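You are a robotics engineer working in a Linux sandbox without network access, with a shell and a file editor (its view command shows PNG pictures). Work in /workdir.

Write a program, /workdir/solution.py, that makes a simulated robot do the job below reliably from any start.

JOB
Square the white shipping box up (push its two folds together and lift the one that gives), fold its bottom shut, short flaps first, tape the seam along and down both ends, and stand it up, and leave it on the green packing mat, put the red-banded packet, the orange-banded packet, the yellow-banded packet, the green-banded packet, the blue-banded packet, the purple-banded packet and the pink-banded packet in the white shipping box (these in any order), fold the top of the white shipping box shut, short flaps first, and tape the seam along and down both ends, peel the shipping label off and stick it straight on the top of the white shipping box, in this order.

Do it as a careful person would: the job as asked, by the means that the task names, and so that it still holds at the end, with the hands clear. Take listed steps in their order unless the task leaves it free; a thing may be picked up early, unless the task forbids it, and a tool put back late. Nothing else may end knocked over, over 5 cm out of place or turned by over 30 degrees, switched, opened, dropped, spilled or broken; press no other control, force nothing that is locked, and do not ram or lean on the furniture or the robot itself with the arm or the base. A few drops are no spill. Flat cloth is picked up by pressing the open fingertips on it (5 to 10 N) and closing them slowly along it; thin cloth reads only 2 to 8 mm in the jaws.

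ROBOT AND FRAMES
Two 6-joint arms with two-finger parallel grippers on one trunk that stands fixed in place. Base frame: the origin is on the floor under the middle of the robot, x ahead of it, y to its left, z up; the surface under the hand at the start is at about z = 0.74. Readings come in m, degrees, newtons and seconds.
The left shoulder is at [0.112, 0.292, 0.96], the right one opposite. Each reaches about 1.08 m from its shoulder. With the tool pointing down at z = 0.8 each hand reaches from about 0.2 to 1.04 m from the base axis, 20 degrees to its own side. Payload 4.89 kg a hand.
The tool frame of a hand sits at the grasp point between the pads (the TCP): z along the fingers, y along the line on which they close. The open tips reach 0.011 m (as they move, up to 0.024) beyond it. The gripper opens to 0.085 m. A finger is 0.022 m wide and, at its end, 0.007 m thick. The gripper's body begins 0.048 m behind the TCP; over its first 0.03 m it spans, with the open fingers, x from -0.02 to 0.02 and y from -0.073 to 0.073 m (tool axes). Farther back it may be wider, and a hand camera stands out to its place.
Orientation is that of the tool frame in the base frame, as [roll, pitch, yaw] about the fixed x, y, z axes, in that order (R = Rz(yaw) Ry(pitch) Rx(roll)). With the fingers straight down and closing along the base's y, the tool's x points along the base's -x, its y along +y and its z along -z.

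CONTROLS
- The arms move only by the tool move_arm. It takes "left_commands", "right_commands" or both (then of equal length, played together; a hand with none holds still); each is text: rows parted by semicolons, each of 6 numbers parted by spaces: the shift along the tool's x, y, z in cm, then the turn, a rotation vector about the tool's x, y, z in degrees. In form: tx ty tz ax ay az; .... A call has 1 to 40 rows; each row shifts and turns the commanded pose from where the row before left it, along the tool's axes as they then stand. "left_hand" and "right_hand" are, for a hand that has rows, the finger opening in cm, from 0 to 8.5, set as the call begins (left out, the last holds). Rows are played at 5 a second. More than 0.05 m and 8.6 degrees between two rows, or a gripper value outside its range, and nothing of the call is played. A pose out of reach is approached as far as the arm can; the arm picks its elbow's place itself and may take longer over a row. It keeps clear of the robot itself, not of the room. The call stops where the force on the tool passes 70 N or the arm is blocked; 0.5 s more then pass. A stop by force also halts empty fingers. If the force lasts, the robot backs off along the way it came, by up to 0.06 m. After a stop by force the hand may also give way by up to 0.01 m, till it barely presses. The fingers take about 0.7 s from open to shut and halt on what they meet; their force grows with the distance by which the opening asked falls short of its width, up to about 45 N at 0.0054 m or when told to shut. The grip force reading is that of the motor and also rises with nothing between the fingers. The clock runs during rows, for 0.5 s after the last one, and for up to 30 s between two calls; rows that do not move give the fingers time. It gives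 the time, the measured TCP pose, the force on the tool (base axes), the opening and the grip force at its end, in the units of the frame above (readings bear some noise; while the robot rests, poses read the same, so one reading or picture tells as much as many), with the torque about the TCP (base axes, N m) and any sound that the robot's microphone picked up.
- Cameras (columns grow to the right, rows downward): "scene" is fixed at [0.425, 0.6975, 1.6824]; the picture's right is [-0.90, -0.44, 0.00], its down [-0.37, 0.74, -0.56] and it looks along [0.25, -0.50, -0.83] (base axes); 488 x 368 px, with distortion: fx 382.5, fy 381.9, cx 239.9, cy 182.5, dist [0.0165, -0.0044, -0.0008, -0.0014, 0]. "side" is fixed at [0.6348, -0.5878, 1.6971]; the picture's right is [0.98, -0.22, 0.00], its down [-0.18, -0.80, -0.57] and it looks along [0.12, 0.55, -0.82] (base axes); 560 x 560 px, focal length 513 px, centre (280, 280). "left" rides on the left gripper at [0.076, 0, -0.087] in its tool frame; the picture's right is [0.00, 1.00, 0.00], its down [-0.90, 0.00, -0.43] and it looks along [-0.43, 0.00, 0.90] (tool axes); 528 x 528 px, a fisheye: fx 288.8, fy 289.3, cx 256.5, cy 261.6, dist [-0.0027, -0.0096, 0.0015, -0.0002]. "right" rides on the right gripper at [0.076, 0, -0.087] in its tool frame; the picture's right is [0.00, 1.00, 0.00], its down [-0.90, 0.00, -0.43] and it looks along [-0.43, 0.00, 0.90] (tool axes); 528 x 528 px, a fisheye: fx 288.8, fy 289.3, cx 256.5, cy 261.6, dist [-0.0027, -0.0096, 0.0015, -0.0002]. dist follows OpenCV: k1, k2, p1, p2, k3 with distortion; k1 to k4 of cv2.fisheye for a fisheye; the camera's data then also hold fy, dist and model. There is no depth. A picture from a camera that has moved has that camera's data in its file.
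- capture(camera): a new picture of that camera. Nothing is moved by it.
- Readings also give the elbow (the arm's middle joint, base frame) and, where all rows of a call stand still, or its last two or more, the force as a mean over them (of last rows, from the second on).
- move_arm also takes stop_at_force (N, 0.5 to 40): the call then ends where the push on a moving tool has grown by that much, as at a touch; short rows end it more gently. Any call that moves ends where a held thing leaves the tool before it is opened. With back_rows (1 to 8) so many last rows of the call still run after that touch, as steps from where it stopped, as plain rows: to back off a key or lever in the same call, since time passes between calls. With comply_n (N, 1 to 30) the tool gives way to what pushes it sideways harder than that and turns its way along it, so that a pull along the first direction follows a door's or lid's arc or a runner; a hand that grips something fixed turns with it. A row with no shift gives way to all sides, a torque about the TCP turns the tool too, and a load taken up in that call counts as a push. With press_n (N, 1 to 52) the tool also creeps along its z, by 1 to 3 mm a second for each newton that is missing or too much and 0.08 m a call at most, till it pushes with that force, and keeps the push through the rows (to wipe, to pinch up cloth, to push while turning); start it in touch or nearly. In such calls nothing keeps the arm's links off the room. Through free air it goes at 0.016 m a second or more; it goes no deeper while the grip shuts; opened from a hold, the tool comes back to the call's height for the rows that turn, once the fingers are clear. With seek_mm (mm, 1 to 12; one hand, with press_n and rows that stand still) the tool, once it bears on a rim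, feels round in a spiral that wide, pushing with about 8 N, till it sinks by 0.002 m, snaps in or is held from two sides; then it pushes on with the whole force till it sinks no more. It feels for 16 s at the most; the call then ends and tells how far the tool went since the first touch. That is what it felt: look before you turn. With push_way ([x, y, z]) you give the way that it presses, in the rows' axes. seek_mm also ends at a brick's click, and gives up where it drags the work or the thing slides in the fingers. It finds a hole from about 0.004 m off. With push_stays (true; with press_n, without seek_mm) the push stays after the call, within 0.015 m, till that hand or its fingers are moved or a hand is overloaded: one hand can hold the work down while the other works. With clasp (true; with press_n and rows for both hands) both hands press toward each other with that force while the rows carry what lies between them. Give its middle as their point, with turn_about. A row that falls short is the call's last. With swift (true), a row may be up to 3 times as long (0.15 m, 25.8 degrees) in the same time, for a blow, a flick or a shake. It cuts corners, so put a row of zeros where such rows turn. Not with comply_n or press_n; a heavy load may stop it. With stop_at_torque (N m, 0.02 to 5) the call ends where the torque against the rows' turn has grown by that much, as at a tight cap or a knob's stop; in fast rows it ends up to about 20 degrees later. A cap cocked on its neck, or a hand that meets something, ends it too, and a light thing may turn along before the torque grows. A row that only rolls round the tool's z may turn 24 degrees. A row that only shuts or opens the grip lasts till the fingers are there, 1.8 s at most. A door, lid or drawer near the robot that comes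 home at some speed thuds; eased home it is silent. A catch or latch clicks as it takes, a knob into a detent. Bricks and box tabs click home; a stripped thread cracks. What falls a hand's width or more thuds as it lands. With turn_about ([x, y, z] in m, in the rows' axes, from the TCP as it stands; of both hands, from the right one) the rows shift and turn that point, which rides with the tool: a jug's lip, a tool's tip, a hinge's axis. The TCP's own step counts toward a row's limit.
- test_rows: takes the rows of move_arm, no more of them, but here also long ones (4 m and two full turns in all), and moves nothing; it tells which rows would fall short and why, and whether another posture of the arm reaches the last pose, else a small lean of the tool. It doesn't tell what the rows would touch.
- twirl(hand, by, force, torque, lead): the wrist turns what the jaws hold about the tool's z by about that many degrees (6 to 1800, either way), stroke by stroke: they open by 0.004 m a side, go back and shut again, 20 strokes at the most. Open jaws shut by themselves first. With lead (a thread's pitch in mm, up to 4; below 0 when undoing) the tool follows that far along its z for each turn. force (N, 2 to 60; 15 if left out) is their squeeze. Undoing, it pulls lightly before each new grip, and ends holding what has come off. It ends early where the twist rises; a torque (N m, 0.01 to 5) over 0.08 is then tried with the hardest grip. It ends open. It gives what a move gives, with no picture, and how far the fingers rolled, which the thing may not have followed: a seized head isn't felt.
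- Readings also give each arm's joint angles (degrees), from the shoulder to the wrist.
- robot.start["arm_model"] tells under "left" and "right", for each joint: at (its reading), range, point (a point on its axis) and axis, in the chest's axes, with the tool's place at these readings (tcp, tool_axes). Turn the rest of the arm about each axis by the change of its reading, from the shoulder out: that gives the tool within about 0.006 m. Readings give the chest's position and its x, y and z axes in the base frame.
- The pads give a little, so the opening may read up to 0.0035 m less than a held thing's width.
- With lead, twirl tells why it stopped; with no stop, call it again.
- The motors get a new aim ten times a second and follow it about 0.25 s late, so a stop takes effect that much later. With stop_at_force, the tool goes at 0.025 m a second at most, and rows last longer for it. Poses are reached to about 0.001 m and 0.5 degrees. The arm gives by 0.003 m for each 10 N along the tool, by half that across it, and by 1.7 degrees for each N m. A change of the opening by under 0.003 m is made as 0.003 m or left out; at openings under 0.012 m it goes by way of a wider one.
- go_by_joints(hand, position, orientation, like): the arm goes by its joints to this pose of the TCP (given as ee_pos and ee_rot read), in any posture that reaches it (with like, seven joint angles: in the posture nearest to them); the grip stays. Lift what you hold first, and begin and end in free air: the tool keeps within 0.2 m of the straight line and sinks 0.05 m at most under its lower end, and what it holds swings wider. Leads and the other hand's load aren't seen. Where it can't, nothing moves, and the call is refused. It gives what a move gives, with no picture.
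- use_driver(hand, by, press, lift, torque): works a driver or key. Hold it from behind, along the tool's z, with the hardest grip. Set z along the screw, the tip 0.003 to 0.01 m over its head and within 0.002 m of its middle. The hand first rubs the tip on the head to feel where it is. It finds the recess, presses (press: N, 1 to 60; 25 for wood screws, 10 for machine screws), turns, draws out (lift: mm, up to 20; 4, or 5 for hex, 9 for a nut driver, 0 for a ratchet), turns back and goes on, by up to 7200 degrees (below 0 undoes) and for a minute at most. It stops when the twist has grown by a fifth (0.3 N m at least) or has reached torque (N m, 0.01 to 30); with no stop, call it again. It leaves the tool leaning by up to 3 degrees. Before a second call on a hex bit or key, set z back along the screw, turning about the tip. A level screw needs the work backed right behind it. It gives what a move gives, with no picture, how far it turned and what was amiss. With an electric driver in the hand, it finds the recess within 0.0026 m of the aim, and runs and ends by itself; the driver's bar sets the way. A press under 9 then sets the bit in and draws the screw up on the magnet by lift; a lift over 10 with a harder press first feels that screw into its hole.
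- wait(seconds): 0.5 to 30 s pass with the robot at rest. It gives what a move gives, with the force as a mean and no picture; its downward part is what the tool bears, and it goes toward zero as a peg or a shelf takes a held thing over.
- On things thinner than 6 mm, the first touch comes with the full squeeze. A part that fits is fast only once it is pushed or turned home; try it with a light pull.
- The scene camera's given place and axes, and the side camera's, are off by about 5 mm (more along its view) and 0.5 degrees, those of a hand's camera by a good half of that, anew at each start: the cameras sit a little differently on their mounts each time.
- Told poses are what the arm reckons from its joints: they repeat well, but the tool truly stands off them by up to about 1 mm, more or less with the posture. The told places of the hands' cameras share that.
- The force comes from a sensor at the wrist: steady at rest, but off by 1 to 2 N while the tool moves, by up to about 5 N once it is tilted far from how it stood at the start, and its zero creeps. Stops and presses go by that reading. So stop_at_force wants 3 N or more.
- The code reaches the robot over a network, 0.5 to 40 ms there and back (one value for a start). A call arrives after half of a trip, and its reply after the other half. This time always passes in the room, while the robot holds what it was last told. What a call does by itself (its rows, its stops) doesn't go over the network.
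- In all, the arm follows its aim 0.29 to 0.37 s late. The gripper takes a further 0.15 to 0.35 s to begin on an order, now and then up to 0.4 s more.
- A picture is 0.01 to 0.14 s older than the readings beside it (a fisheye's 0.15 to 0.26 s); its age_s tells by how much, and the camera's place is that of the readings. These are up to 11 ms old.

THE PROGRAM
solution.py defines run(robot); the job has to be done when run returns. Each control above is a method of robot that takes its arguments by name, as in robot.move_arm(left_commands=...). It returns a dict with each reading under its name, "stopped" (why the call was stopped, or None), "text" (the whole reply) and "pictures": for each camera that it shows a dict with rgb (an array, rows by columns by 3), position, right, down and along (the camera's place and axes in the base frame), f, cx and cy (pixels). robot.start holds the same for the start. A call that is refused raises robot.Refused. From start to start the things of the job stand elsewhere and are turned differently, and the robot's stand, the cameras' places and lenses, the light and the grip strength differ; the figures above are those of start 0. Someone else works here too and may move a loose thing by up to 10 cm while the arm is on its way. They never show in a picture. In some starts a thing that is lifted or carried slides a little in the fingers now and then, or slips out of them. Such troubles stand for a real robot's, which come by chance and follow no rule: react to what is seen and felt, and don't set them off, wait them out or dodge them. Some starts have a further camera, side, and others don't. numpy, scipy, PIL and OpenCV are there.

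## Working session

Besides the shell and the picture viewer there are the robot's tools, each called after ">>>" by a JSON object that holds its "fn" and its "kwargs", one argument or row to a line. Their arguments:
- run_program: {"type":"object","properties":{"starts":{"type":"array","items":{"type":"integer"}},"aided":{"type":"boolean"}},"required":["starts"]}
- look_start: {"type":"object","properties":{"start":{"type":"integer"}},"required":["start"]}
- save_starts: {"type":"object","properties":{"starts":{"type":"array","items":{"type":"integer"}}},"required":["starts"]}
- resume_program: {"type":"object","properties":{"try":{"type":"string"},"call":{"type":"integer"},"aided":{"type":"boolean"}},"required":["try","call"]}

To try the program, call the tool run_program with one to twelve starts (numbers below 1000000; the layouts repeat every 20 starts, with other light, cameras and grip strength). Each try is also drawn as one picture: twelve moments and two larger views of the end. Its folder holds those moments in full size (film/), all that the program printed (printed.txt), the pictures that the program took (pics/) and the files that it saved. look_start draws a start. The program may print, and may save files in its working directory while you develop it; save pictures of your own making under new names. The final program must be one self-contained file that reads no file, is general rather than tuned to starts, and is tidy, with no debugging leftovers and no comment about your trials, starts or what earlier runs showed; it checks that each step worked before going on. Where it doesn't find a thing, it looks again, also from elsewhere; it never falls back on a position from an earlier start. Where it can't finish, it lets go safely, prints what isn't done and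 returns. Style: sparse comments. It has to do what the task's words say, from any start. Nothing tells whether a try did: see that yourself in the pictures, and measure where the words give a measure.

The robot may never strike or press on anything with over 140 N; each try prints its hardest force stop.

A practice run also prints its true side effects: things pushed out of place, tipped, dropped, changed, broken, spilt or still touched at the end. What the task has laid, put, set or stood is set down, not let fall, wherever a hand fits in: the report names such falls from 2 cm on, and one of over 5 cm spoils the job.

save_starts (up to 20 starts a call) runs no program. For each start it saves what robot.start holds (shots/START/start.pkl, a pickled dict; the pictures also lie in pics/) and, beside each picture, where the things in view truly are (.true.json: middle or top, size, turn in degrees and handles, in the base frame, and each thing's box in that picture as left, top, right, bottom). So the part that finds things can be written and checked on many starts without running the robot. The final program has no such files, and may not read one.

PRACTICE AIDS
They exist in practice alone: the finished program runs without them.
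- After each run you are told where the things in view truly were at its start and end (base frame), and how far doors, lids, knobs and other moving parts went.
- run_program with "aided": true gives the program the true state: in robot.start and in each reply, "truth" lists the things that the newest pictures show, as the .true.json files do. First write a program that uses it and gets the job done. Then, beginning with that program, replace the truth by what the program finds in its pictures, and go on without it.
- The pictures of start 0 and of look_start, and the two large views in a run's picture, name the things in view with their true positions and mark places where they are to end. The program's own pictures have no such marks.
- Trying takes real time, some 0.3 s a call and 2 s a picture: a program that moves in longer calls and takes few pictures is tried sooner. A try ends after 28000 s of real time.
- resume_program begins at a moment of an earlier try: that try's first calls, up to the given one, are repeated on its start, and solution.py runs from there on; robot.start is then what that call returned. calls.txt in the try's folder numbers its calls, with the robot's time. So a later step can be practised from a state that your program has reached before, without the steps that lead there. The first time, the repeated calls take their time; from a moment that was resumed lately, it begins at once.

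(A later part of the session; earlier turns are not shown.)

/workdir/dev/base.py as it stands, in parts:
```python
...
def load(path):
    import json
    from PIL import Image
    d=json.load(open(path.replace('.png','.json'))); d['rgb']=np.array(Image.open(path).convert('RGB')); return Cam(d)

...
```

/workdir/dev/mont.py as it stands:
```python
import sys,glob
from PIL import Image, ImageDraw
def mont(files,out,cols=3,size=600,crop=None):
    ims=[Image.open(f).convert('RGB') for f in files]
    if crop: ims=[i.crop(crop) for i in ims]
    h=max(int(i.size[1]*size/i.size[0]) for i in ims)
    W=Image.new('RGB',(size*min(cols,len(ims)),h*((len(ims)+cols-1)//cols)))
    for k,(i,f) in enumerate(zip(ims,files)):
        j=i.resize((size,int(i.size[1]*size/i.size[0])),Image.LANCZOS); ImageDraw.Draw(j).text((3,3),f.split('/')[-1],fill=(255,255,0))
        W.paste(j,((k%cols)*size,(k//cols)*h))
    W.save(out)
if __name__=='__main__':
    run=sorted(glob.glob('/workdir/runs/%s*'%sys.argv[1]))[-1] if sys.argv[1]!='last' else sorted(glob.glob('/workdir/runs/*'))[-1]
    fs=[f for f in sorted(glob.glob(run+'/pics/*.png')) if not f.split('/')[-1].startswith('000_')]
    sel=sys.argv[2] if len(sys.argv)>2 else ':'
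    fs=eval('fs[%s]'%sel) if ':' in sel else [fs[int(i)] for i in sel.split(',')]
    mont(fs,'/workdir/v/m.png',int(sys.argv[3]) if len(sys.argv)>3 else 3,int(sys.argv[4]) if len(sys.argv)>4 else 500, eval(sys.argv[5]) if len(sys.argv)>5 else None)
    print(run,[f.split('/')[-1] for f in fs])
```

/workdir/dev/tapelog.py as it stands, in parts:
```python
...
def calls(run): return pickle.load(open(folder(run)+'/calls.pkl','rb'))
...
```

>>> {"fn": "run_program", "kwargs": {
  "starts": [114,117,118,119,107,111,101,108],
  "aided": true
}}

```text
start 114: the program ran to its end; ended at 1254 s after 499 calls; force stops 0; side effects: none; picture: runs/061_start114/film.png
truly, at the start (base frame, m): white shipping box middle [0.723, 0.077, 0.742], turned -78.0 degrees; green packing mat top [0.798, 0.0, 0.74], turned 90.0 degrees; red-banded packet middle [0.678, 0.309, 0.75], turned -45.0 degrees; white shipping box inside top [0.679, 0.068, 0.828], turned -78.0 degrees; orange-banded packet middle [0.773, 0.311, 0.75], turned -96.0 degrees; yellow-banded packet middle [0.839, 0.3, 0.75], turned -89.0 degrees; green-banded packet middle [0.973, 0.303, 0.75], turned -106.0 degrees; blue-banded packet middle [0.669, 0.434, 0.75], turned 144.0 degrees; purple-banded packet middle [0.78, 0.428, 0.75], turned -102.0 degrees; pink-banded packet middle [1.01, 0.414, 0.75], turned 16.0 degrees; shipping label middle [0.97, -0.459, 0.815], turned -97.0 degrees; white shipping box back bottom flap middle [0.665, -0.108, 0.752], turned to 0.0 degrees (shut 90.0, open 0.0); white shipping box right bottom flap middle [0.677, -0.152, 0.745], turned to -0.0 degrees (shut 90.0, open 0.0); white shipping box back wall middle [0.757, -0.09, 0.752], turned to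 178.0 degrees (shut 90.0, open 0.0); white shipping box front bottom flap middle [0.631, 0.058, 0.742], turned to 0.0 degrees (shut 90.0, open 0.0); white shipping box right wall middle [0.766, -0.134, 0.745], turned to 2.0 degrees (shut 90.0, open 0.0)
truly, at the end (base frame, m): white shipping box middle [0.841, 0.005, 0.792], turned -90.0 degrees; green packing mat top [0.798, 0.0, 0.74], turned 90.0 degrees; red-banded packet middle [0.808, -0.049, 0.757], turned -92.0 degrees; white shipping box inside top [0.754, 0.005, 0.748], turned -90.0 degrees; orange-banded packet middle [0.691, 0.054, 0.757], turned -90.0 degrees; yellow-banded packet middle [0.748, 0.054, 0.757], turned 90.0 degrees; green-banded packet middle [0.752, -0.049, 0.757], turned 91.0 degrees; blue-banded packet middle [0.806, 0.056, 0.757], turned -88.0 degrees; purple-banded packet middle [0.699, -0.049, 0.757], turned 90.0 degrees; pink-banded packet middle [0.769, 0.005, 0.77], turned 92.0 degrees; shipping label middle [0.792, 0.001, 0.845], turned 0.0 degrees
truly, parts that move: white shipping box back bottom flap turns from 90 (shut) to 0 (open) degrees: 0 at the start, 0 to 90.3 on the way, 90.1 at the end; white shipping box right bottom flap turns from 90 (shut) to 0 (open) degrees: -0 at the start, -0 to 145.7 on the way, 89.7 at the end; white shipping box back wall turns from 90 (shut) to 0 (open) degrees: 178 at the start, 54.2 to 178 on the way, 91.3 at the end; white shipping box front bottom flap turns from 90 (shut) to 0 (open) degrees: 0 at the start, 0 to 90.3 on the way, 90 at the end; white shipping box right wall turns from 90 (shut) to 0 (open) degrees: 2 at the start, 2 to 135 on the way, 88.7 at the end; white shipping box left wall turns from 90 (shut) to 0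 (open) degrees: 2 at the start, 2 to 92.9 on the way, 88.7 at the end; white shipping box left bottom flap turns from 90 (shut) to 0 (open) degrees: 0 at the start, 0 to 146.3 on the way, 89.7 at the end; white shipping box left top flap turns from 90 (shut) to 0 (open) degrees: 0 at the start, 0 to 144.8 on the way, 89.9 at the end
235 OFF hold [ 1.3 -0.  -6.6] pic [32]
1140 label share 0.976
1246 label on True (array([38., -4., 52.]), np.float64(0.0), 0, [0.845, 0.845])
square@0[bw=178; bw=87 lw=93 rw=93] fold@54[lw=92; bbf=51 fbf=52 lw=88] tape@89[sag0; sag9; lw=88; rw=88] stand@180[lw=88 rw=88; rw=88] put@204[] fold@319[ltf=88 lw=88 rtf=86; bw=92 ltf=88 rtf=86; btf=51 ftf=51 ltf=88 rtf=88] tape@354[sag0] stick@441[]
grip 22 t 1254 calls 499 box[4 5 2] gun[3 3 1] hold[3 3 7] packet[2 3 6] label[3 1 0]

start 117: the program ran to its end; ended at 1204 s after 497 calls; force stops 0; side effects: none; picture: runs/061_start117/film.png
truly, at the start (base frame, m): white shipping box middle [0.674, -0.003, 0.742], turned -86.0 degrees; green packing mat top [0.748, -0.1, 0.74], turned 90.0 degrees; red-banded packet middle [0.92, 0.196, 0.75], turned 160.0 degrees; white shipping box inside top [0.63, -0.007, 0.828], turned -86.0 degrees; orange-banded packet middle [0.705, 0.194, 0.75], turned 140.0 degrees; yellow-banded packet middle [0.805, 0.199, 0.75], turned -92.0 degrees; green-banded packet middle [0.938, 0.305, 0.75], turned -147.0 degrees; blue-banded packet middle [0.656, 0.305, 0.75], turned 94.0 degrees; purple-banded packet middle [0.743, 0.35, 0.75], turned 95.0 degrees; pink-banded packet middle [0.834, 0.357, 0.75], turned -95.0 degrees; shipping label middle [0.821, -0.577, 0.815], turned -126.0 degrees; white shipping box back bottom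 flap middle [0.593, -0.18, 0.752], turned to 0.0 degrees (shut 90.0, open 0.0); white shipping box right bottom flap middle [0.601, -0.225, 0.745], turned to -0.0 degrees (shut 90.0, open 0.0); white shipping box back wall middle [0.687, -0.173, 0.752], turned to 178.0 degrees (shut 90.0, open 0.0); white shipping box front bottom flap middle [0.58, -0.011, 0.742], turned to 0.0 degrees (shut 90.0, open 0.0); white shipping box right wall middle [0.69, -0.218, 0.745], turned to 2.0 degrees (shut 90.0, open 0.0)
truly, at the end (base frame, m): white shipping box middle [0.794, -0.102, 0.792], turned -91.0 degrees; green packing mat top [0.748, -0.1, 0.74], turned 90.0 degrees; red-banded packet middle [0.703, -0.155, 0.757], turned 89.0 degrees; white shipping box inside top [0.707, -0.101, 0.748], turned -91.0 degrees; orange-banded packet middle [0.761, -0.158, 0.757], turned 89.0 degrees; yellow-banded packet middle [0.644, -0.155, 0.757], turned -91.0 degrees; green-banded packet middle [0.704, -0.101, 0.778], turned -90.0 degrees; blue-banded packet middle [0.756, -0.048, 0.757], turned -91.0 degrees; purple-banded packet middle [0.65, -0.047, 0.757], turned 89.0 degrees; pink-banded packet middle [0.702, -0.049, 0.757], turned -91.0 degrees; shipping label middle [0.747, -0.102, 0.845], turned -1.0 degrees; white shipping box right top flap middle [0.705, -0.191, 0.839], turned to 89.9 degrees (shut 90.0, open 0.0); white shipping box right wall middle [0.705, -0.234, 0.792], turned to 89.0 degrees (shut 90.0, open 0.0); blue tape gun middle [0.724, -0.404, 0.769], turned -3.0 degrees; white shipping box back top flap middle [0.663, -0.103, 0.843], turned to 90.0 degrees (shut 90.0, open 0.0)
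truly, parts that move: white shipping box back bottom flap turns from 90 (shut) to 0 (open) degrees: 0 at the start, -1.5 to 90.3 on the way, 90.1 at the end; white shipping box right bottom flap turns from 90 (shut) to 0 (open) degrees: -0 at the start, -0 to 144.4 on the way, 89.7 at the end; white shipping box back wall turns from 90 (shut) to 0 (open) degrees: 178 at the start, 45.1 to 178 on the way, 91 at the end; white shipping box front bottom flap turns from 90 (shut) to 0 (open) degrees: 0 at the start, -1.5 to 90.3 on the way, 90 at the end; white shipping box right wall turns from 90 (shut) to 0 (open) degrees: 2 at the start, 2 to 134.9 on the way, 89 at the end; white shipping box back top flap turns from 90 (shut) to 0 (open) degrees: 0 at the start, 0 to 90.3 on the way, 90 at the end; white shipping box left wall turns from 90 (shut) to 0 (open) degrees: 2 at the start, 2 to 124.7 on the way, 89 at the end; white shipping box left top flap turns from 90 (shut) to 0 (open) degrees: 0 at the start, 0 to 141.4 on the way, 89.9 at the end
230 OFF hold [ 2.7 -0.1 -5.4] pic [32]
1097 label share 0.9874
1196 label on True (array([40., -0., 52.]), np.float64(0.0), 0, [0.845, 0.846])
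square@0[bw=178; bw=87 lw=93 rw=93] fold@51[lbf=88 rbf=88 rw=88; lbf=88 rbf=88; bbf=49 fbf=51 lw=88] tape@86[sag-0] stand@189[] put@213[] fold@315[ltf=86 rtf=86; btf=50 ftf=51 ltf=88 rtf=88] tape@350[sag-0] stick@442[]
grip 26 t 1204 calls 497 box[7 5 3] gun[1 3 0] hold[3 1 5] packet[3 6 4] label[0 1 0]

start 118: the program ran to its end; ended at 333 s after 157 calls; force stops 0; side effects: pc gun on the floor; picture: runs/061_start118/film.png
truly, at the start (base frame, m): white shipping box middle [0.628, 0.161, 0.742], turned -77.0 degrees; green packing mat top [0.698, 0.1, 0.74], turned 90.0 degrees; red-banded packet middle [0.696, 0.409, 0.75], turned -76.0 degrees; white shipping box inside top [0.585, 0.151, 0.828], turned -77.0 degrees; orange-banded packet middle [0.592, 0.36, 0.75], turned 149.0 degrees; yellow-banded packet middle [0.811, 0.599, 0.75], turned -73.0 degrees; green-banded packet middle [0.877, 0.443, 0.75], turned 119.0 degrees; blue-banded packet middle [0.666, 0.627, 0.75], turned 9.0 degrees; purple-banded packet middle [0.594, 0.482, 0.75], turned 117.0 degrees; pink-banded packet middle [0.764, 0.506, 0.75], turned 4.0 degrees; shipping label middle [0.669, -0.412, 0.815], turned -119.0 degrees; white shipping box back bottom flap middle [0.576, -0.026, 0.752], turned to 0.0 degrees (shut 90.0, open 0.0); white shipping box back wall middle [0.668, -0.004, 0.752], turned to 178.0 degrees (shut 90.0, open 0.0); white shipping box front bottom flap middle [0.537, 0.139, 0.742], turned to 0.0 degrees (shut 90.0, open 0.0); white shipping box left bottom flap middle [0.531, 0.184, 0.749], turned to 0.0 degrees (shut 90.0, open 0.0); white shipping box back top flap middle [0.759, 0.017, 0.752], turned to 0.0 degrees (shut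 90.0, open 0.0)
truly, at the end (base frame, m): white shipping box middle [0.579, -0.041, 0.876], turned -34.0 degrees; green packing mat top [0.698, 0.1, 0.74], turned 90.0 degrees; red-banded packet middle [0.696, 0.409, 0.75], turned -76.0 degrees; white shipping box inside top [0.628, 0.031, 0.921], turned -34.0 degrees; orange-banded packet middle [0.584, 0.377, 0.75], turned 158.0 degrees; yellow-banded packet middle [0.811, 0.599, 0.75], turned -73.0 degrees; green-banded packet middle [0.877, 0.443, 0.75], turned 119.0 degrees; blue-banded packet middle [0.666, 0.627, 0.75], turned 9.0 degrees; purple-banded packet middle [0.594, 0.482, 0.75], turned 117.0 degrees; pink-banded packet middle [0.764, 0.506, 0.75], turned 4.0 degrees; shipping label middle [0.669, -0.412, 0.815], turned -119.0 degrees; label feeder middle [0.689, -0.424, 0.777], turned -119.0 degrees; white shipping box left wall middle [0.52, 0.104, 0.876], turned to 88.8 degrees (shut 90.0, open 0.0); white shipping box left bottom flap middle [0.555, 0.08, 0.925], turned to 88.2 degrees (shut 90.0, open 0.0); white shipping box back bottom flap middle [0.66, 0.074, 0.955], turned to 50.4 degrees (shut 90.0, open 0.0); white shipping box back wall middle [0.679, 0.102, 0.876], turned to 91.2 degrees (shut 90.0, open 0.0)
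truly, parts that move: white shipping box back bottom flap turns from 90 (shut) to 0 (open) degrees: 0 at the start, 0 to 86.5 on the way, 50.4 at the end; white shipping box back wall turns from 90 (shut) to 0 (open) degrees: 178 at the start, 56.1 to 178 on the way, 91.2 at the end; white shipping box front bottom flap turns from 90 (shut) to 0 (open) degrees: 0 at the start, 0 to 86.7 on the way, 50.5 at the end; white shipping box left bottom flap turns from 90 (shut) to 0 (open) degrees: 0 at the start, 0 to 144.9 on the way, 88.2 at the end; white shipping box back top flap turns from 90 (shut) to 0 (open) degrees: 0 at the start, 0 to 0 on the way, 0 at the end; white shipping box left top flap turns from 90 (shut) to 0 (open) degrees: 0 at the start, 0 to 0 on the way, -0 at the end; white shipping box front top flap turns from 90 (shut) to 0 (open) degrees: 0 at the start, 0 to 0.7 on the way, 0.7 at the end; white shipping box left wall turns from 90 (shut) to 0 (open) degrees: 2 at the start, 2 to 135 on the way, 88.8 at the end
254 heard thud call 112
Setback: the load slipped out of the fingers
257   (call 112)
257 heard thud, thud call 113
Setback: the tape gun is nowhere to be seen
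280   (call 123)
Setback: the tape gun is nowhere to be seen
296   (call 134)
Setback: the tape gun is nowhere to be seen
312   (call 145)
Setback: the tape gun is nowhere to be seen
328   (call 156)
Given up: the tape gun could not be put back. Not done: tape its bottom, stand it up, put the packets in, fold its top shut, tape its top, stick the label on.
square@0[bw=178; bw=87 lw=93 rw=93] fold@65[lbf=88; bbf=50 fbf=50 lbf=88] tape@100[sag0]
grip 21 t 333 calls 157 box[3 2 2] gun[2 5 1] hold[1 0 3]

start 119: the program ran to its end; ended at 1362 s after 579 calls; force stops 1, the hardest at 70 N; side effects: none; picture: runs/061_start119/film.png
truly, at the start (base frame, m): white shipping box middle [0.735, 0.046, 0.742], turned -93.0 degrees; green packing mat top [0.798, -0.05, 0.74], turned 90.0 degrees; red-banded packet middle [0.688, 0.263, 0.75], turned 124.0 degrees; white shipping box inside top [0.69, 0.049, 0.828], turned -93.0 degrees; orange-banded packet middle [0.819, 0.235, 0.75], turned 8.0 degrees; yellow-banded packet middle [1.019, 0.257, 0.75], turned 19.0 degrees; green-banded packet middle [0.923, 0.215, 0.75], turned -82.0 degrees; blue-banded packet middle [0.696, 0.428, 0.75], turned -161.0 degrees; purple-banded packet middle [0.844, 0.363, 0.75], turned -127.0 degrees; pink-banded packet middle [1.005, 0.343, 0.75], turned -7.0 degrees; shipping label middle [0.838, -0.566, 0.815], turned -89.0 degrees; white shipping box back bottom flap middle [0.631, -0.118, 0.752], turned to 0.0 degrees (shut 90.0, open 0.0); white shipping box right bottom flap middle [0.632, -0.163, 0.745], turned to -0.0 degrees (shut 90.0, open 0.0); white shipping box back wall middle [0.724, -0.123, 0.752], turned to 178.0 degrees (shut 90.0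, open 0.0); white shipping box right wall middle [0.722, -0.169, 0.745], turned to 2.0 degrees (shut 90.0, open 0.0); white shipping box right top flap middle [0.811, -0.174, 0.745], turned to -0.0 degrees (shut 90.0, open 0.0)
truly, at the end (base frame, m): white shipping box middle [0.839, -0.043, 0.792], turned -89.0 degrees; green packing mat top [0.798, -0.05, 0.74], turned 90.0 degrees; red-banded packet middle [0.799, 0.015, 0.757], turned -89.0 degrees; white shipping box inside top [0.752, -0.044, 0.748], turned -89.0 degrees; orange-banded packet middle [0.694, 0.014, 0.757], turned 90.0 degrees; yellow-banded packet middle [0.751, -0.038, 0.778], turned 91.0 degrees; green-banded packet middle [0.747, 0.013, 0.757], turned 91.0 degrees; blue-banded packet middle [0.807, -0.095, 0.757], turned 90.0 degrees; shipping label middle [0.795, -0.041, 0.845], turned -1.0 degrees
truly, parts that move: white shipping box back bottom flap turns from 90 (shut) to 0 (open) degrees: 0 at the start, -1.5 to 90.3 on the way, 90.1 at the end; white shipping box right bottom flap turns from 90 (shut) to 0 (open) degrees: -0 at the start, -0 to 148.4 on the way, 89.7 at the end; white shipping box back wall turns from 90 (shut) to 0 (open) degrees: 178 at the start, 57.6 to 178 on the way, 90.2 at the end; white shipping box right wall turns from 90 (shut) to 0 (open) degrees: 2 at the start, 2 to 134.9 on the way, 89.8 at the end; white shipping box right top flap turns from 90 (shut) to 0 (open) degrees: -0 at the start, -0 to 139.6 on the way, 89.9 at the end; white shipping box left wall turns from 90 (shut) to 0 (open) degrees: 2 at the start, 2 to 122.4 on the way, 89.8 at the end; white shipping box left bottom flap turns from 90 (shut) to 0 (open) degrees: 0 at the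 start, 0 to 143.9 on the way, 89.7 at the end; white shipping box back top flap turns from 90 (shut) to 0 (open) degrees: 0 at the start, -1.2 to 90.3 on the way, 90 at the end
Setback: stopped in row 3 (right hand): the force on the tool passed its limit at 70 N (the readings are from after the stop); the commanded pose is now the measured one
58   (call 33)
77 OFF box [10.  39.2  1.5] pic [22, 23]
77 OTHER SHAPE bw=153 lw=27 pic [22, 23]
84 box_is_at False true off [-10. -39.  -2.] pic [24, 25]
Setback: the box has moved
87   (call 55)
97 OFF box [10.5 39.2  2. ] pic [30, 31]
711 OFF packet [-4.6  6.3 -4.6] orange pic [92]
1036 OFF gun [-2.7  6.1 -0.5] pic [117]
1146 OFF hold [ 5.5 -0.  -0.7] pic [123]
1252 label share 0.7569
1354 label on True (array([43.,  2., 52.]), np.float64(-2.0), 0, [0.845, 0.845])
square@0[bw=178; bw=178; bw=87 lw=93 rw=93] fold@120[lbf=88 rw=88; lbf=87 lw=88; bbf=50 fbf=50 lw=88] tape@155[bbf=50 fbf=50 lbf=87; sag1] stand@262[] put@286[] fold@399[ltf=88 rtf=85; btf=51 ftf=49 ltf=88 rtf=88] tape@434[sag-0] stick@522[]
grip 30 t 1362 calls 579 box[11 39  2] gun[4 6 1] hold[5 2 2] packet[5 7 5] label[1 5 0]

start 107: the program ran to its end; ended at 1277 s after 508 calls; force stops 0; side effects: none; picture: runs/061_start107/film.png
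truly, at the start (base frame, m): white shipping box middle [0.84, 0.135, 0.742], turned -90.0 degrees; green packing mat top [0.848, 0.05, 0.74], turned 90.0 degrees; red-banded packet middle [0.726, 0.326, 0.75], turned 92.0 degrees; white shipping box inside top [0.795, 0.135, 0.828], turned -90.0 degrees; orange-banded packet middle [1.066, 0.378, 0.75], turned -76.0 degrees; yellow-banded packet middle [0.88, 0.377, 0.75], turned 124.0 degrees; green-banded packet middle [0.976, 0.345, 0.75], turned -93.0 degrees; blue-banded packet middle [0.729, 0.519, 0.75], turned 65.0 degrees; purple-banded packet middle [0.794, 0.337, 0.75], turned 83.0 degrees; pink-banded packet middle [0.867, 0.498, 0.75], turned -163.0 degrees; shipping label middle [0.898, -0.415, 0.815], turned -90.0 degrees; white shipping box back bottom flap middle [0.746, -0.035, 0.752], turned to 0.0 degrees (shut 90.0, open 0.0); white shipping box right bottom flap middle [0.75, -0.08, 0.745], turned to -0.0 degrees (shut 90.0, open 0.0); white shipping box front bottom flap middle [0.746, 0.135, 0.742], turned to 0.0 degrees (shut 90.0, open 0.0); white shipping box back wall middle [0.84, -0.035, 0.752], turned to 178.0 degrees (shut 90.0, open 0.0); white shipping box left bottom flap middle [0.75, 0.18, 0.749], turned to 0.0 degrees (shut 90.0, open 0.0)
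truly, at the end (base frame, m): white shipping box middle [0.894, 0.048, 0.792], turned -90.0 degrees; green packing mat top [0.848, 0.05, 0.74], turned 90.0 degrees; red-banded packet middle [0.862, 0.099, 0.757], turned 90.0 degrees; white shipping box inside top [0.807, 0.049, 0.748], turned -90.0 degrees; orange-banded packet middle [0.804, 0.043, 0.778], turned -89.0 degrees; yellow-banded packet middle [0.801, 0.096, 0.757], turned -90.0 degrees; green-banded packet middle [0.802, -0.004, 0.757], turned 90.0 degrees; blue-banded packet middle [0.858, -0.002, 0.757], turned -90.0 degrees; purple-banded packet middle [0.75, 0.092, 0.757], turned 91.0 degrees; pink-banded packet middle [0.748, -0.005, 0.757], turned 91.0 degrees; shipping label middle [0.843, 0.044, 0.846], turned 1.0 degrees
truly, parts that move: white shipping box back bottom flap turns from 90 (shut) to 0 (open) degrees: 0 at the start, 0 to 90.3 on the way, 90.1 at the end; white shipping box right bottom flap turns from 90 (shut) to 0 (open) degrees: -0 at the start, -0 to 146.8 on the way, 89.7 at the end; white shipping box front bottom flap turns from 90 (shut) to 0 (open) degrees: 0 at the start, 0 to 90.3 on the way, 90 at the end; white shipping box back wall turns from 90 (shut) to 0 (open) degrees: 178 at the start, 56.9 to 178 on the way, 90.7 at the end; white shipping box left bottom flap turns from 90 (shut) to 0 (open) degrees: 0 at the start, 0 to 144.8 on the way, 89.7 at the end; white shipping box left wall turns from 90 (shut) to 0 (open) degrees: 2 at the start, 2 to 135 on the way, 89.3 at the end; white shipping box left top flap turns from 90 (shut) to 0 (open) degrees: 0 at the start, 0 to 141.2 on the way, 89.9 at the end; white shipping box right wall turns from 90 (shut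) to 0 (open) degrees: 2 at the start, 2 to 135 on the way, 89.3 at the end
254 OFF hold [ 1.8  0.1 -7.3] pic [34]
1163 label share 0.9517
1270 label on True (array([36., -5., 53.]), np.float64(1.0), 0, [0.845, 0.847])
square@0[bw=178; bw=86 lw=94 rw=94] fold@60[lbf=88; bbf=50 fbf=50 lbf=88] tape@95[sag0] stand@187[] put@211[] fold@324[ltf=86 rtf=88; btf=51 ftf=50 ltf=88 rtf=88] tape@359[sag-0] stick@450[]
grip 28 t 1277 calls 508 box[3 4 2] gun[3 5 1] hold[3 1 7] packet[1 3 4] label[2 0 1]

start 111: the program ran to its end; ended at 1169 s after 488 calls; force stops 0; side effects: none; picture: runs/061_start111/film.png
truly, at the start (base frame, m): white shipping box middle [0.691, 0.095, 0.742], turned -87.0 degrees; green packing mat top [0.748, 0.0, 0.74], turned 90.0 degrees; red-banded packet middle [0.609, 0.362, 0.75], turned 85.0 degrees; white shipping box inside top [0.646, 0.093, 0.828], turned -87.0 degrees; orange-banded packet middle [0.701, 0.297, 0.75], turned -75.0 degrees; yellow-banded packet middle [0.803, 0.314, 0.75], turned -69.0 degrees; green-banded packet middle [0.934, 0.348, 0.75], turned -158.0 degrees; blue-banded packet middle [0.677, 0.419, 0.75], turned -93.0 degrees; purple-banded packet middle [0.764, 0.494, 0.75], turned 114.0 degrees; pink-banded packet middle [0.883, 0.503, 0.75], turned -137.0 degrees; shipping label middle [0.83, -0.463, 0.815], turned -119.0 degrees; white shipping box back bottom flap middle [0.605, -0.079, 0.752], turned to 0.0 degrees (shut 90.0, open 0.0); white shipping box right bottom flap middle [0.61, -0.123, 0.745], turned to -0.0 degrees (shut 90.0, open 0.0); white shipping box front bottom flap middle [0.597, 0.091, 0.742], turned to 0.0 degrees (shut 90.0, open 0.0); white shipping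 box back wall middle [0.698, -0.074, 0.752], turned to 178.0 degrees (shut 90.0, open 0.0); white shipping box left bottom flap middle [0.599, 0.136, 0.749], turned to 0.0 degrees (shut 90.0, open 0.0)
truly, at the end (base frame, m): white shipping box middle [0.792, 0.001, 0.792], turned -90.0 degrees; green packing mat top [0.748, 0.0, 0.74], turned 90.0 degrees; red-banded packet middle [0.761, 0.049, 0.757], turned 92.0 degrees; white shipping box inside top [0.705, 0.001, 0.748], turned -90.0 degrees; orange-banded packet middle [0.646, 0.044, 0.757], turned 91.0 degrees; yellow-banded packet middle [0.701, 0.045, 0.757], turned 91.0 degrees; green-banded packet middle [0.721, -0.006, 0.771], turned -89.0 degrees; blue-banded packet middle [0.763, -0.054, 0.757], turned 88.0 degrees; pink-banded packet middle [0.703, -0.056, 0.757], turned 91.0 degrees; shipping label middle [0.745, -0.005, 0.845], turned 0.0 degrees
truly, parts that move: white shipping box back bottom flap turns from 90 (shut) to 0 (open) degrees: 0 at the start, 0 to 90.3 on the way, 90.1 at the end; white shipping box right bottom flap turns from 90 (shut) to 0 (open) degrees: -0 at the start, -0 to 147.9 on the way, 89.7 at the end; white shipping box front bottom flap turns from 90 (shut) to 0 (open) degrees: 0 at the start, 0 to 90.3 on the way, 90 at the end; white shipping box back wall turns from 90 (shut) to 0 (open) degrees: 178 at the start, 45.1 to 178 on the way, 91.5 at the end; white shipping box left bottom flap turns from 90 (shut) to 0 (open) degrees: 0 at the start, 0 to 145.3 on the way, 89.7 at the end; white shipping box left wall turns from 90 (shut) to 0 (open) degrees: 2 at the start, 2 to 125 on the way, 88.5 at the end; white shipping box right wall turns from 90 (shut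) to 0 (open) degrees: 2 at the start, 2 to 134.9 on the way, 88.5 at the end; white shipping box left top flap turns from 90 (shut) to 0 (open) degrees: 0 at the start, 0 to 142.5 on the way, 89.9 at the end
1053 OFF label [ 5.3 -1.2 -0.8] pic [95]
1062 label share 0.955
1162 label on True (array([40., -6., 52.]), np.float64(0.0), 0, [0.845, 0.846])
square@0[bw=178; bw=87 lw=93 rw=93] fold@49[lbf=88; bbf=50 fbf=50 lw=88] tape@84[sag-0; sag4; lw=88; rw=88] stand@180[lw=88 rw=88; rw=88] put@204[] fold@302[ltf=87 rtf=87 rw=88; bw=92 ltf=86 rtf=87; btf=51 ftf=50 ltf=88] tape@337[sag0; sag4] stick@433[]
grip 43 t 1169 calls 488 box[5 4 1] gun[5 5 1] hold[2 1 2] packet[1 4 5] label[5 1 1]

start 101: the program ran to its end; ended at 1220 s after 506 calls; force stops 0; side effects: none; picture: runs/061_start101/film.png
truly, at the start (base frame, m): white shipping box middle [0.629, 0.098, 0.742], turned -75.0 degrees; green packing mat top [0.698, 0.05, 0.74], turned 90.0 degrees; red-banded packet middle [0.637, 0.345, 0.75], turned -121.0 degrees; white shipping box inside top [0.586, 0.086, 0.828], turned -75.0 degrees; orange-banded packet middle [0.543, 0.415, 0.75], turned -85.0 degrees; yellow-banded packet middle [0.906, 0.51, 0.75], turned 75.0 degrees; green-banded packet middle [0.774, 0.362, 0.75], turned -143.0 degrees; blue-banded packet middle [0.577, 0.577, 0.75], turned -75.0 degrees; purple-banded packet middle [0.679, 0.48, 0.75], turned -113.0 degrees; pink-banded packet middle [0.771, 0.507, 0.75], turned -96.0 degrees; shipping label middle [0.692, -0.428, 0.815], turned -106.0 degrees; white shipping box back bottom flap middle [0.583, -0.091, 0.752], turned to 0.0 degrees (shut 90.0, open 0.0); white shipping box back wall middle [0.674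, -0.066, 0.752], turned to 178.0 degrees (shut 90.0, open 0.0); white shipping box front bottom flap middle [0.539, 0.073, 0.742], turned to 0.0 degrees (shut 90.0, open 0.0); white shipping box left bottom flap middle [0.53, 0.118, 0.749], turned to 0.0 degrees (shut 90.0, open 0.0); white shipping box left wall middle [0.617, 0.142, 0.749], turned to 2.0 degrees (shut 90.0, open 0.0)
truly, at the end (base frame, m): white shipping box middle [0.744, 0.049, 0.792], turned -90.0 degrees; green packing mat top [0.698, 0.05, 0.74], turned 90.0 degrees; white shipping box inside top [0.657, 0.049, 0.748], turned -90.0 degrees; orange-banded packet middle [0.706, 0.095, 0.757], turned -90.0 degrees; yellow-banded packet middle [0.656, 0.042, 0.777], turned 92.0 degrees; blue-banded packet middle [0.713, -0.006, 0.757], turned 90.0 degrees; purple-banded packet middle [0.602, -0.007, 0.757], turned 90.0 degrees; pink-banded packet middle [0.651, 0.092, 0.757], turned -90.0 degrees; shipping label middle [0.687, 0.046, 0.845], turned 1.0 degrees; label feeder middle [0.714, -0.435, 0.777], turned -106.0 degrees; white shipping box left top flap middle [0.658, 0.137, 0.839], turned to 89.9 degrees (shut 90.0, open 0.0); white shipping box left wall middle [0.658, 0.18, 0.792], turned to 89.3 degrees (shut 90.0, open 0.0)
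truly, parts that move: white shipping box back bottom flap turns from 90 (shut) to 0 (open) degrees: 0 at the start, -0.8 to 90.3 on the way, 90.1 at the end; white shipping box back wall turns from 90 (shut) to 0 (open) degrees: 178 at the start, 45 to 178 on the way, 90.7 at the end; white shipping box front bottom flap turns from 90 (shut) to 0 (open) degrees: 0 at the start, -0.8 to 90.3 on the way, 90 at the end; white shipping box left bottom flap turns from 90 (shut) to 0 (open) degrees: 0 at the start, 0 to 145.2 on the way, 89.7 at the end; white shipping box left wall turns from 90 (shut) to 0 (open) degrees: 2 at the start, 2 to 125.9 on the way, 89.3 at the end; white shipping box left top flap turns from 90 (shut) to 0 (open) degrees: 0 at the start, 0 to 140 on the way, 89.9 at the end; white shipping box front top flap turns from 90 (shut) to 0 (open) degrees: 0 at the start, 0 to 90.3 on the way, 90.2 at the end; white shipping box back top flap turns from 90 (shut) to 0 (open) degrees: 0 at the start, -1.4 to 90.3 on the way, 90.1 at the end
142 OFF box [ 0.5 -8.   2.5] pic [20, 21]
256 OFF hold [ -0.2  -0.9 -11.4] pic [36]
712 OFF packet [-0.1  7.4  1.3] green pic [68]
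1112 label share 0.8952
1213 label on True (array([30., -3., 52.]), np.float64(1.0), 0, [0.845, 0.845])
square@0[bw=178; bw=87 lw=93 rw=93; rw=88] fold@65[lbf=88 lw=92; lbf=88; bbf=50 fbf=50 lbf=88] tape@100[sag-0] stand@193[] put@217[] fold@314[ltf=85 rtf=88; btf=51 ftf=49 ltf=88 rtf=88] tape@349[sag0; noreach] stick@452[]
grip 38 t 1220 calls 506 box[6 8 2] gun[3 3 0] hold[ 1  1 11] packet[1 7 4] label[1 4 0]

start 108: the program ran to its end; ended at 1224 s after 505 calls; force stops 0; side effects: none; picture: runs/061_start108/film.png
truly, at the start (base frame, m): white shipping box middle [0.675, -0.026, 0.742], turned -88.0 degrees; green packing mat top [0.698, -0.1, 0.74], turned 90.0 degrees; red-banded packet middle [0.592, 0.195, 0.75], turned -87.0 degrees; white shipping box inside top [0.63, -0.027, 0.828], turned -88.0 degrees; orange-banded packet middle [0.712, 0.182, 0.75], turned 105.0 degrees; yellow-banded packet middle [0.827, 0.169, 0.75], turned 32.0 degrees; green-banded packet middle [0.904, 0.288, 0.75], turned 121.0 degrees; blue-banded packet middle [0.601, 0.379, 0.75], turned -35.0 degrees; purple-banded packet middle [0.784, 0.335, 0.75], turned 53.0 degrees; pink-banded packet middle [0.523, 0.208, 0.75], turned -91.0 degrees; shipping label middle [0.629, -0.594, 0.815], turned -89.0 degrees; white shipping box back bottom flap middle [0.587, -0.199, 0.752], turned to 0.0 degrees (shut 90.0, open 0.0); white shipping box back wall middle [0.681, -0.196, 0.752], turned to 178.0 degrees (shut 90.0, open 0.0); white shipping box front bottom flap middle [0.581, -0.029, 0.742], turned to 0.0 degrees (shut 90.0, open 0.0); white shipping box left bottom flap middle [0.584, 0.016, 0.749], turned to 0.0 degrees (shut 90.0,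 open 0.0); white shipping box back top flap middle [0.775, -0.192, 0.752], turned to 0.0 degrees (shut 90.0, open 0.0)
truly, at the end (base frame, m): white shipping box middle [0.743, -0.1, 0.792], turned -91.0 degrees; green packing mat top [0.698, -0.1, 0.74], turned 90.0 degrees; red-banded packet middle [0.705, -0.151, 0.757], turned -91.0 degrees; white shipping box inside top [0.656, -0.099, 0.748], turned -91.0 degrees; orange-banded packet middle [0.598, -0.144, 0.757], turned 86.0 degrees; yellow-banded packet middle [0.651, -0.149, 0.757], turned -92.0 degrees; pink-banded packet middle [0.712, -0.051, 0.757], turned 87.0 degrees; shipping label middle [0.692, -0.099, 0.845], turned -1.0 degrees; white shipping box right top flap middle [0.654, -0.189, 0.839], turned to 89.9 degrees (shut 90.0, open 0.0); white shipping box right wall middle [0.654, -0.232, 0.792], turned to 88.8 degrees (shut 90.0, open 0.0); label feeder middle [0.652, -0.593, 0.777], turned -89.0 degrees; blue tape gun middle [0.718, -0.414, 0.769], turned 2.0 degrees; white shipping box back top flap middle [0.612, -0.102, 0.843], turned to 90.1 degrees (shut 90.0, open 0.0)
truly, parts that move: white shipping box back bottom flap turns from 90 (shut) to 0 (open) degrees: 0 at the start, 0 to 90.3 on the way, 90.1 at the end; white shipping box back wall turns from 90 (shut) to 0 (open) degrees: 178 at the start, 45 to 178 on the way, 91.2 at the end; white shipping box front bottom flap turns from 90 (shut) to 0 (open) degrees: 0 at the start, 0 to 90.3 on the way, 90 at the end; white shipping box left bottom flap turns from 90 (shut) to 0 (open) degrees: 0 at the start, 0 to 145.8 on the way, 89.7 at the end; white shipping box back top flap turns from 90 (shut) to 0 (open) degrees: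 0 at the start, 0 to 90.3 on the way, 90.1 at the end; white shipping box left wall turns from 90 (shut) to 0 (open) degrees: 2 at the start, 2 to 135 on the way, 88.8 at the end; white shipping box left top flap turns from 90 (shut) to 0 (open) degrees: 0 at the start, 0 to 144.6 on the way, 89.9 at the end; white shipping box right top flap turns from 90 (shut) to 0 (open) degrees: -0 at the start, -0 to 141.3 on the way, 89.9 at the end
1078 label share 0.9724
1080 ['right_joint angles: [-63.9, 51.6, 0.0, 148.8, 246.9, 32.7, 51.2]', "right hand out of reach, approached as far as the arm can: row 5 (row 5: the arm would meet the robot's body; short by 0.007 m and 0.0 degrees)"]
Setback: a pose is out of reach
1082   (call 442)
1096 label on False (array([ -18., -498.,   22.]), np.float64(-88.0), 0, [0.815, 0.816])
1114 label share 0.9743
1217 label on True (array([36.,  1., 52.]), np.float64(0.0), 0, [0.845, 0.845])
square@0[bw=178; bw=87 lw=93 rw=93] fold@51[bbf=50 fbf=51 lw=88] tape@86[sag0; bw=92 lw=88; rw=88] stand@183[lw=88 rw=88; rw=88] put@208[lw=88] fold@308[ltf=88 lw=88 rtf=86; bw=92 ltf=88 rtf=86; btf=50 ftf=51 ltf=88 rtf=88] tape@343[sag0; noreach] stick@435[]
grip 28 t 1224 calls 505 box[3 7 1] gun[2 3 1] hold[2 2 2] packet[1 3 5] label[1 1 1]
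```

```bash
cd /workdir; cat dev/tapelog.py; cat dev/pic.py dev/logs.py; python3 - <<'E'
import pickle,numpy as np
np.set_printoptions(precision=4,suppress=True,linewidth=200)
C=pickle.load(open('/workdir/runs/061_start118/calls.pkl','rb'))
for c in C:
    if 100<=c['n']<=114:
        print(c['n'],round(c['clock'],1),c['where'][-4:],np.array(c['right_ee_pos']),np.array(c['right_ee_rot']),np.array(c['right_wrist_force']),np.array(c['right_torque']),c['right_gripper_width'],c['right_grip_force'],c['stopped'])
        g=c['truth'].get('blue tape gun'); print('     ',g and (g['centre'],g['yaw'],g.get('tilt')))
E
sed -n 100,116p runs/061_start118/calls.txt | cut -c1-400
```

```text
import sys; sys.path.insert(0,'/workdir/dev')
from logs import *
def calls(run): return pickle.load(open(folder(run)+'/calls.pkl','rb'))
def pose(c,h): return frame(c[h+'_ee_pos'],Rotation.from_euler('xyz',c[h+'_ee_rot'],degrees=True).as_matrix())
if __name__=='__main__':
    run=sys.argv[1]; lo,hi=(int(v) for v in sys.argv[2:4]) if len(sys.argv)>2 else (0,9999)
    C=calls(run); last=None
    for c in C:
        if 'tape_seam' not in c['where'] or not lo<=c['n']<=hi: continue
        B=c['box']; P=pose(c,'right'); R=B[:3,:3]
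        t=c['truth'].get('box inside'); g=c['truth'].get('blue tape gun')
        s=''
        if t:
            T=planar(*t['top'][:2],B[2,3],wrap(t['yaw']+90,180)); e=inv(B)@T; s+=' box%s%4.0f'%((e[:2,3]*1000).round(),yaw_of(e))
        if g:
            gc=apply(inv(P),g['centre'])*1000; s+=' gun%s'%gc.round()
        w=[x for x in c['where'][c['where'].index('tape_seam')+1:] if x not in('go','move','shift','fly')]
        print(c['n'],'%-12s'%'/'.join(w),'tcp',(apply(inv(B),P[:3,3])*1000).round(),'F',(np.array(c['right_wrist_force'])@R).round(1),'M',(np.array(c['right_torque'])@R).round(2),'w%.1f'%(c['right_gripper_width']*1000),'L',(np.array(c['left_wrist_force'])@R).round(),s)
import sys; sys.path.insert(0,'/workdir/dev')
from logs import *
from mont import mont
fs=files(sys.argv[1]); ns=[int(n) for n in sys.argv[2].split(',')]
mont([fs[n] for n in ns],'/workdir/v/m.png',min(len(ns),int(sys.argv[3]) if len(sys.argv)>3 else 3),int(sys.argv[4]) if len(sys.argv)>4 else 480)
import sys,glob,pickle,json; sys.path.insert(0,'/workdir/dev')
import numpy as np
from PIL import Image
from job import *
def picture(f):
    d=json.load(open(f.replace('.png','.json'))); d['rgb']=np.array(Image.open(f).convert('RGB')); d['file']=f; return d
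def folder(run): return sorted(glob.glob('/workdir/runs/%s'%(run if '_' in run else run+'*')))[-1]
def files(run): return sorted((f for f in glob.glob(folder(run)+'/pics/*.png') if not f.split('/')[-1].startswith('000_')),key=lambda f:int(f.split('/')[-1].split('_')[0]))
def log(run): return [e for e in pickle.load(open(folder(run)+'/log.pkl','rb')) if e['kind']!='trace']
def entry(run,n): return [e for e in log(run) if n in [i[0] for i in e['ids']]][0]
class Still:
    def rest(s,h): pass
class Off(Eyes):
    """Eyes on the logged pictures of one entry."""
    def __init__(s,run):
        super().__init__(Still()); s.fs=files(run); s.white={h:white_of(picture(f)) for h,f in zip(SIDE,s.fs)}
    def at(s,e): s.e=e; s.mat=e['mat']; return s
    def views(s,h=None): return [View(picture(s.fs[n]),s.white[h],o) for n,h,o in s.e['ids']]
    def look_down(s,*a,**k): return s.views()
101 231.3 ['rest', 'travel', 'fly', 'move'] [ 0.6021 -0.0967  1.2103] [-173.9   16.7  -88. ] [-0.8  0.  -1. ] [ 0.07 -0.1  -0.04] 0.0851 0.0 None
      None
102 233.9 ['turn_to', 'travel', 'fly', 'move'] [ 0.6794 -0.2092  1.0353] [-171.5  -17.9  -92.7] [ 0.1 -0.2  0.6] [0.04 0.04 0.02] 0.0851 0.1 None
      ([0.683, -0.228, 0.769], 12.0, 0)
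104 242.3 ['reach_for_gun', 'travel', 'fly', 'move'] [ 0.6507 -0.2531  1.1   ] [154.3 -37.9  38.2] [-1.1 -0.7 -2.7] [ 0.1  -0.34  0.07] 0.0851 0.1 None
      ([0.683, -0.228, 0.769], 12.0, 0)
105 244.7 ['take_gun', 'reach_for_gun', 'fly', 'move'] [ 0.6512 -0.2522  0.889 ] [179.8 -30.2  11.1] [-1.2 -0.6 -0.9] [ 0.1  -0.18  0.01] 0.0851 0.0 None
      ([0.683, -0.228, 0.769], 12.0, 0)
107 246.2 ['take_gun', 'grip_gun', 'go', 'move'] [ 0.637  -0.2522  0.8442] [-179.7  -30.1   10.9] [-0.7 -0.4 -1.5] [ 0.09 -0.15  0.01] 0.0461 0.0 None
      ([0.683, -0.228, 0.769], 12.0, 0)
108 249.9 ['take_gun', 'grip_gun', 'lower', 'move'] [ 0.6373 -0.2522  0.7696] [-179.7  -30.1   10.9] [-0.9 -0.6 -0.9] [ 0.1  -0.14  0.03] 0.0461 0.0 None
      ([0.683, -0.228, 0.769], 12.0, 0)
109 251.7 ['take_gun', 'grip_gun', 'shift', 'move'] [ 0.6504 -0.2491  0.7687] [-179.7  -30.1   10.9] [-2.  -0.6 -1.5] [ 0.11 -0.25  0.04] 0.0461 0.0 None
      ([0.685, -0.228, 0.769], 12.0, 0)
110 254.1 ['grip_gun', 'grip', 'go', 'move'] [ 0.6505 -0.2494  0.7705] [-179.7  -30.1   11. ] [-2.2  0.6  3. ] [ 0.03 -0.27 -0.01] 0.0221 20.8 None
      ([0.686, -0.225, 0.769], 11.0, 0)
112 257.2 ['lift', 'lift_gun', 'go', 'move'] [ 0.647  -0.251   1.0657] [159.4 -37.5  32.9] [-1.5 -0.8 -2.4] [ 0.1  -0.35  0.04] 0.0 15.7 stopped in row 13 (right hand): the held thing left the tool; the commanded pose is now the measured one
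      None
113 266.5 ['turn_to', 'travel', 'fly', 'move'] [ 0.6799 -0.2085  1.0351] [-171.7  -17.7  -92.4] [ 0.2 -0.7  0.4] [0.1  0.03 0.02] 0.0851 0.1 None
      None
100 226.8 s capture
101 231.3 s move_arm
102 233.9 s move_arm
103 233.9 s capture
104 242.3 s move_arm
105 244.7 s move_arm
106 244.7 s capture
107 246.2 s move_arm
108 249.9 s move_arm
109 251.7 s move_arm
110 254.1 s move_arm
111 254.1 s capture
112 257.2 s move_arm
113 266.5 s move_arm
114 266.5 s capture
115 268.8 s move_arm
116 268.8 s capture
```

View /workdir/runs/061_start118/film.png

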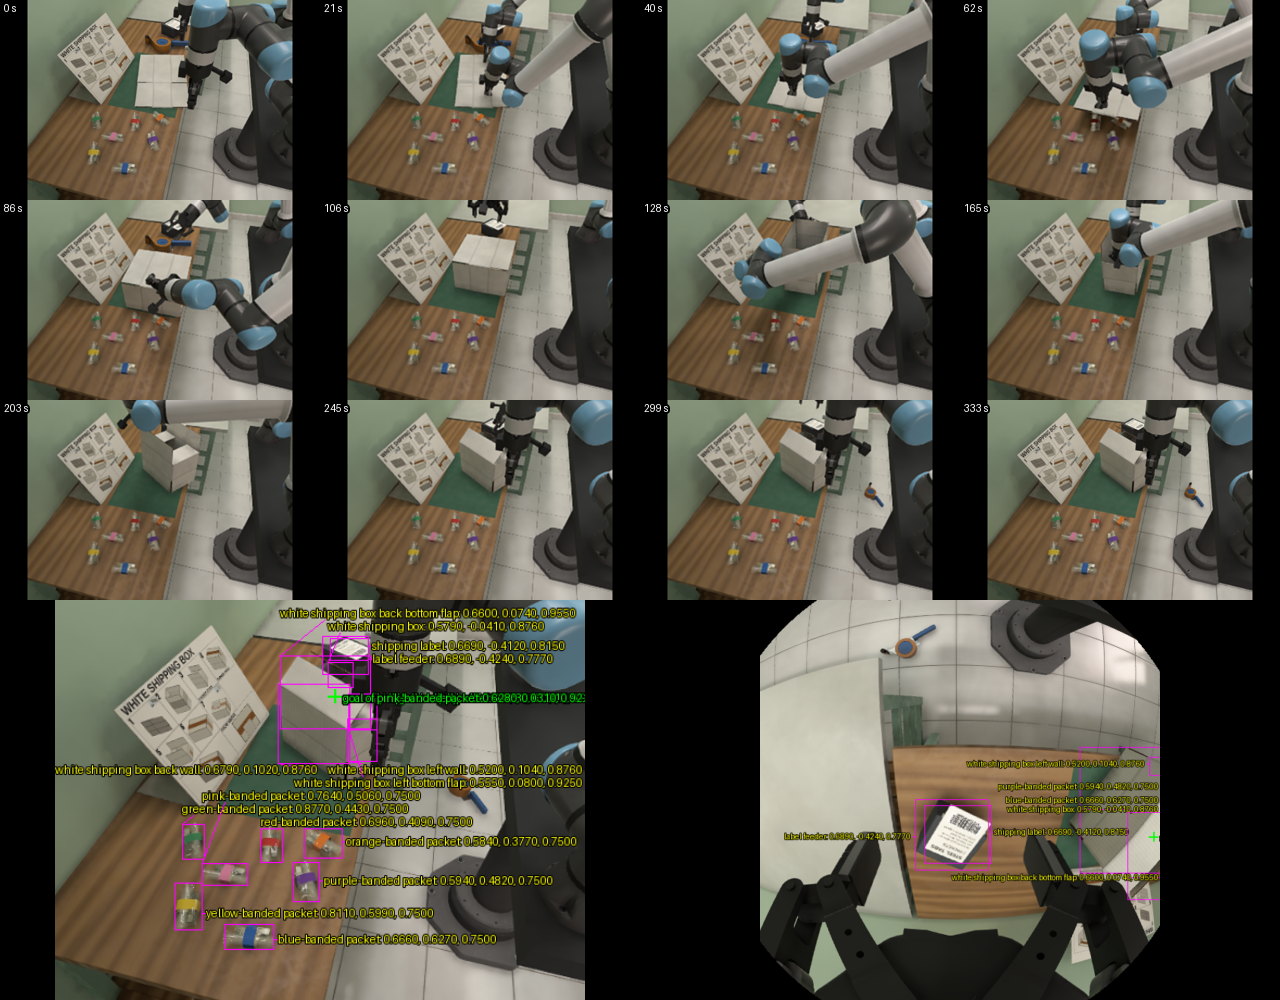

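```bash
cd /workdir && grep -l "slipped\|held thing" runs/*/printed.txt; grep -H -B1 -A1 "slipped\|thud" runs/*/printed.txt | cut -c1-200 | tail -50; ls runs | wc -l; ls runs/061_start118 runs/061_start118/film
```

```text
runs/022_start0/printed.txt
runs/044_start43/printed.txt
runs/049_start101/printed.txt
runs/056_start116/printed.txt
runs/061_start118/printed.txt
runs/044_start43/printed.txt-519 short by 0.0041
runs/044_start43/printed.txt:646 heard thud call 268
runs/044_start43/printed.txt:Setback: the load slipped out of the fingers
runs/044_start43/printed.txt-653   (call 270)
--
runs/049_start101/printed.txt:Setback: the load slipped out of the fingers
runs/049_start101/printed.txt-256   (call 108)
--
runs/056_start116/printed.txt-113 OFF box [ 2.2 16.8  2.8] pic [28, 29]
runs/056_start116/printed.txt:Setback: the load slipped out of the fingers
runs/056_start116/printed.txt-389   (call 176)
--
runs/061_start118/printed.txt:254 heard thud call 112
runs/061_start118/printed.txt:Setback: the load slipped out of the fingers
runs/061_start118/printed.txt-257   (call 112)
runs/061_start118/printed.txt:257 heard thud, thud call 113
runs/061_start118/printed.txt-Setback: the tape gun is nowhere to be seen
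101
runs/061_start118:
calls.pkl
calls.txt
film
film.png
log.pkl
pics
printed.txt
solution.py

runs/061_start118/film:
00_0s.png
01_21s.png
02_40s.png
03_62s.png
04_86s.png
05_106s.png
06_128s.png
07_165s.png
08_203s.png
09_245s.png
10_299s.png
11_333s.png
```

```bash
cd /workdir && cat runs/056_start116/printed.txt | cut -c1-300; cat runs/049_start101/printed.txt | cut -c1-300; sed -n 100,112p runs/049_start101/calls.txt; sed -n 168,182p runs/056_start116/calls.txt; ls runs/056_start116; ls runs/061_start118/pics | tail -50 | head -30
```

```text
92 OFF box [ 2.7 16.9  2.8] pic [20, 21]
92 OTHER SHAPE bw=162 lw=18 pic [20, 21]
99 box_is_at False true off [ -3. -17.  -3.] pic [22, 23]
Setback: the box has moved
102   (call 53)
113 OFF box [ 2.2 16.8  2.8] pic [28, 29]
Setback: the load slipped out of the fingers
389   (call 176)
447 OTHER SHAPE bbf=50 fbf=50 lbf=87 pic [68, 69]
752 short by 0.004
1272 OFF hold [ 1.3 -5.1 -0. ] pic [133]
1361 label share 0.9638
1468 label on True (array([36.,  1., 52.]), np.float64(2.0), 0, [0.845, 0.845])
square@0[bw=178; bw=178; bw=87 lw=93 rw=93] fold@129[lbf=87; bbf=50 fbf=50 lbf=87] tape@164[sag0; sag12] stand@283[] put@307[] fold@421[ltf=87 rtf=86; ltf=86 rtf=86; btf=51 ftf=50 ltf=87 rtf=87] tape@456[sag-0; sag9; sag6] stick@541[]
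grip 27 t 1476 calls 599 box[ 4 17  3] gun[4 3 1] hold[3 5 3] packet[2 6 5] label[3 1 0]
Setback: the load slipped out of the fingers
256   (call 108)
Setback: the fingers landed on the tape gun
279   (call 117)
Setback: the fingers landed on the tape gun
307   (call 127)
Setback: the fingers landed on the tape gun
336   (call 137)
Setback: the fingers landed on the tape gun
364   (call 147)
Given up: the tape gun could not be put back. Not done: tape its bottom, stand it up, put the packets in, fold its top shut, tape its top, stick the label on.
square@0[bw=178; bw=96 lw=84 rw=84] fold@62[lbf=87 rw=92; lbf=87; bbf=50 fbf=50 lbf=88] tape@97[]
grip 38 t 374 calls 149 box[4 7 2] gun[3 4 0]
100 237.6 s capture
101 241.2 s move_arm
102 243.7 s move_arm
103 243.8 s capture
104 245.4 s move_arm
105 248.1 s move_arm
106 250.7 s move_arm
107 252.9 s move_arm
108 255.6 s move_arm
109 260.2 s move_arm
110 260.2 s capture
111 268.7 s move_arm
112 271.2 s move_arm
168 373.7 s move_arm
169 376.1 s move_arm
170 376.1 s capture
171 377.7 s move_arm
172 381.4 s move_arm
173 383.9 s move_arm
174 383.9 s capture
175 386.3 s move_arm
176 389.0 s move_arm
177 398.7 s move_arm
178 398.7 s capture
179 407.1 s move_arm
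180 409.6 s move_arm
181 409.6 s capture
182 411.2 s move_arm
calls.txt
film
film.png
log.pkl
pics
printed.txt
solution.py
124_left.json
124_left.png
125_right.json
125_right.png
129_right.json
129_right.png
133_right.json
133_right.png
138_right.json
138_right.png
142_right.json
142_right.png
144_right.json
144_right.png
146_right.json
146_right.png
148_right.json
148_right.png
150_right.json
150_right.png
154_right.json
154_right.png
156_right.json
156_right.png
158_right.json
158_right.png
160_right.json
160_right.png
162_right.json
162_right.png
```

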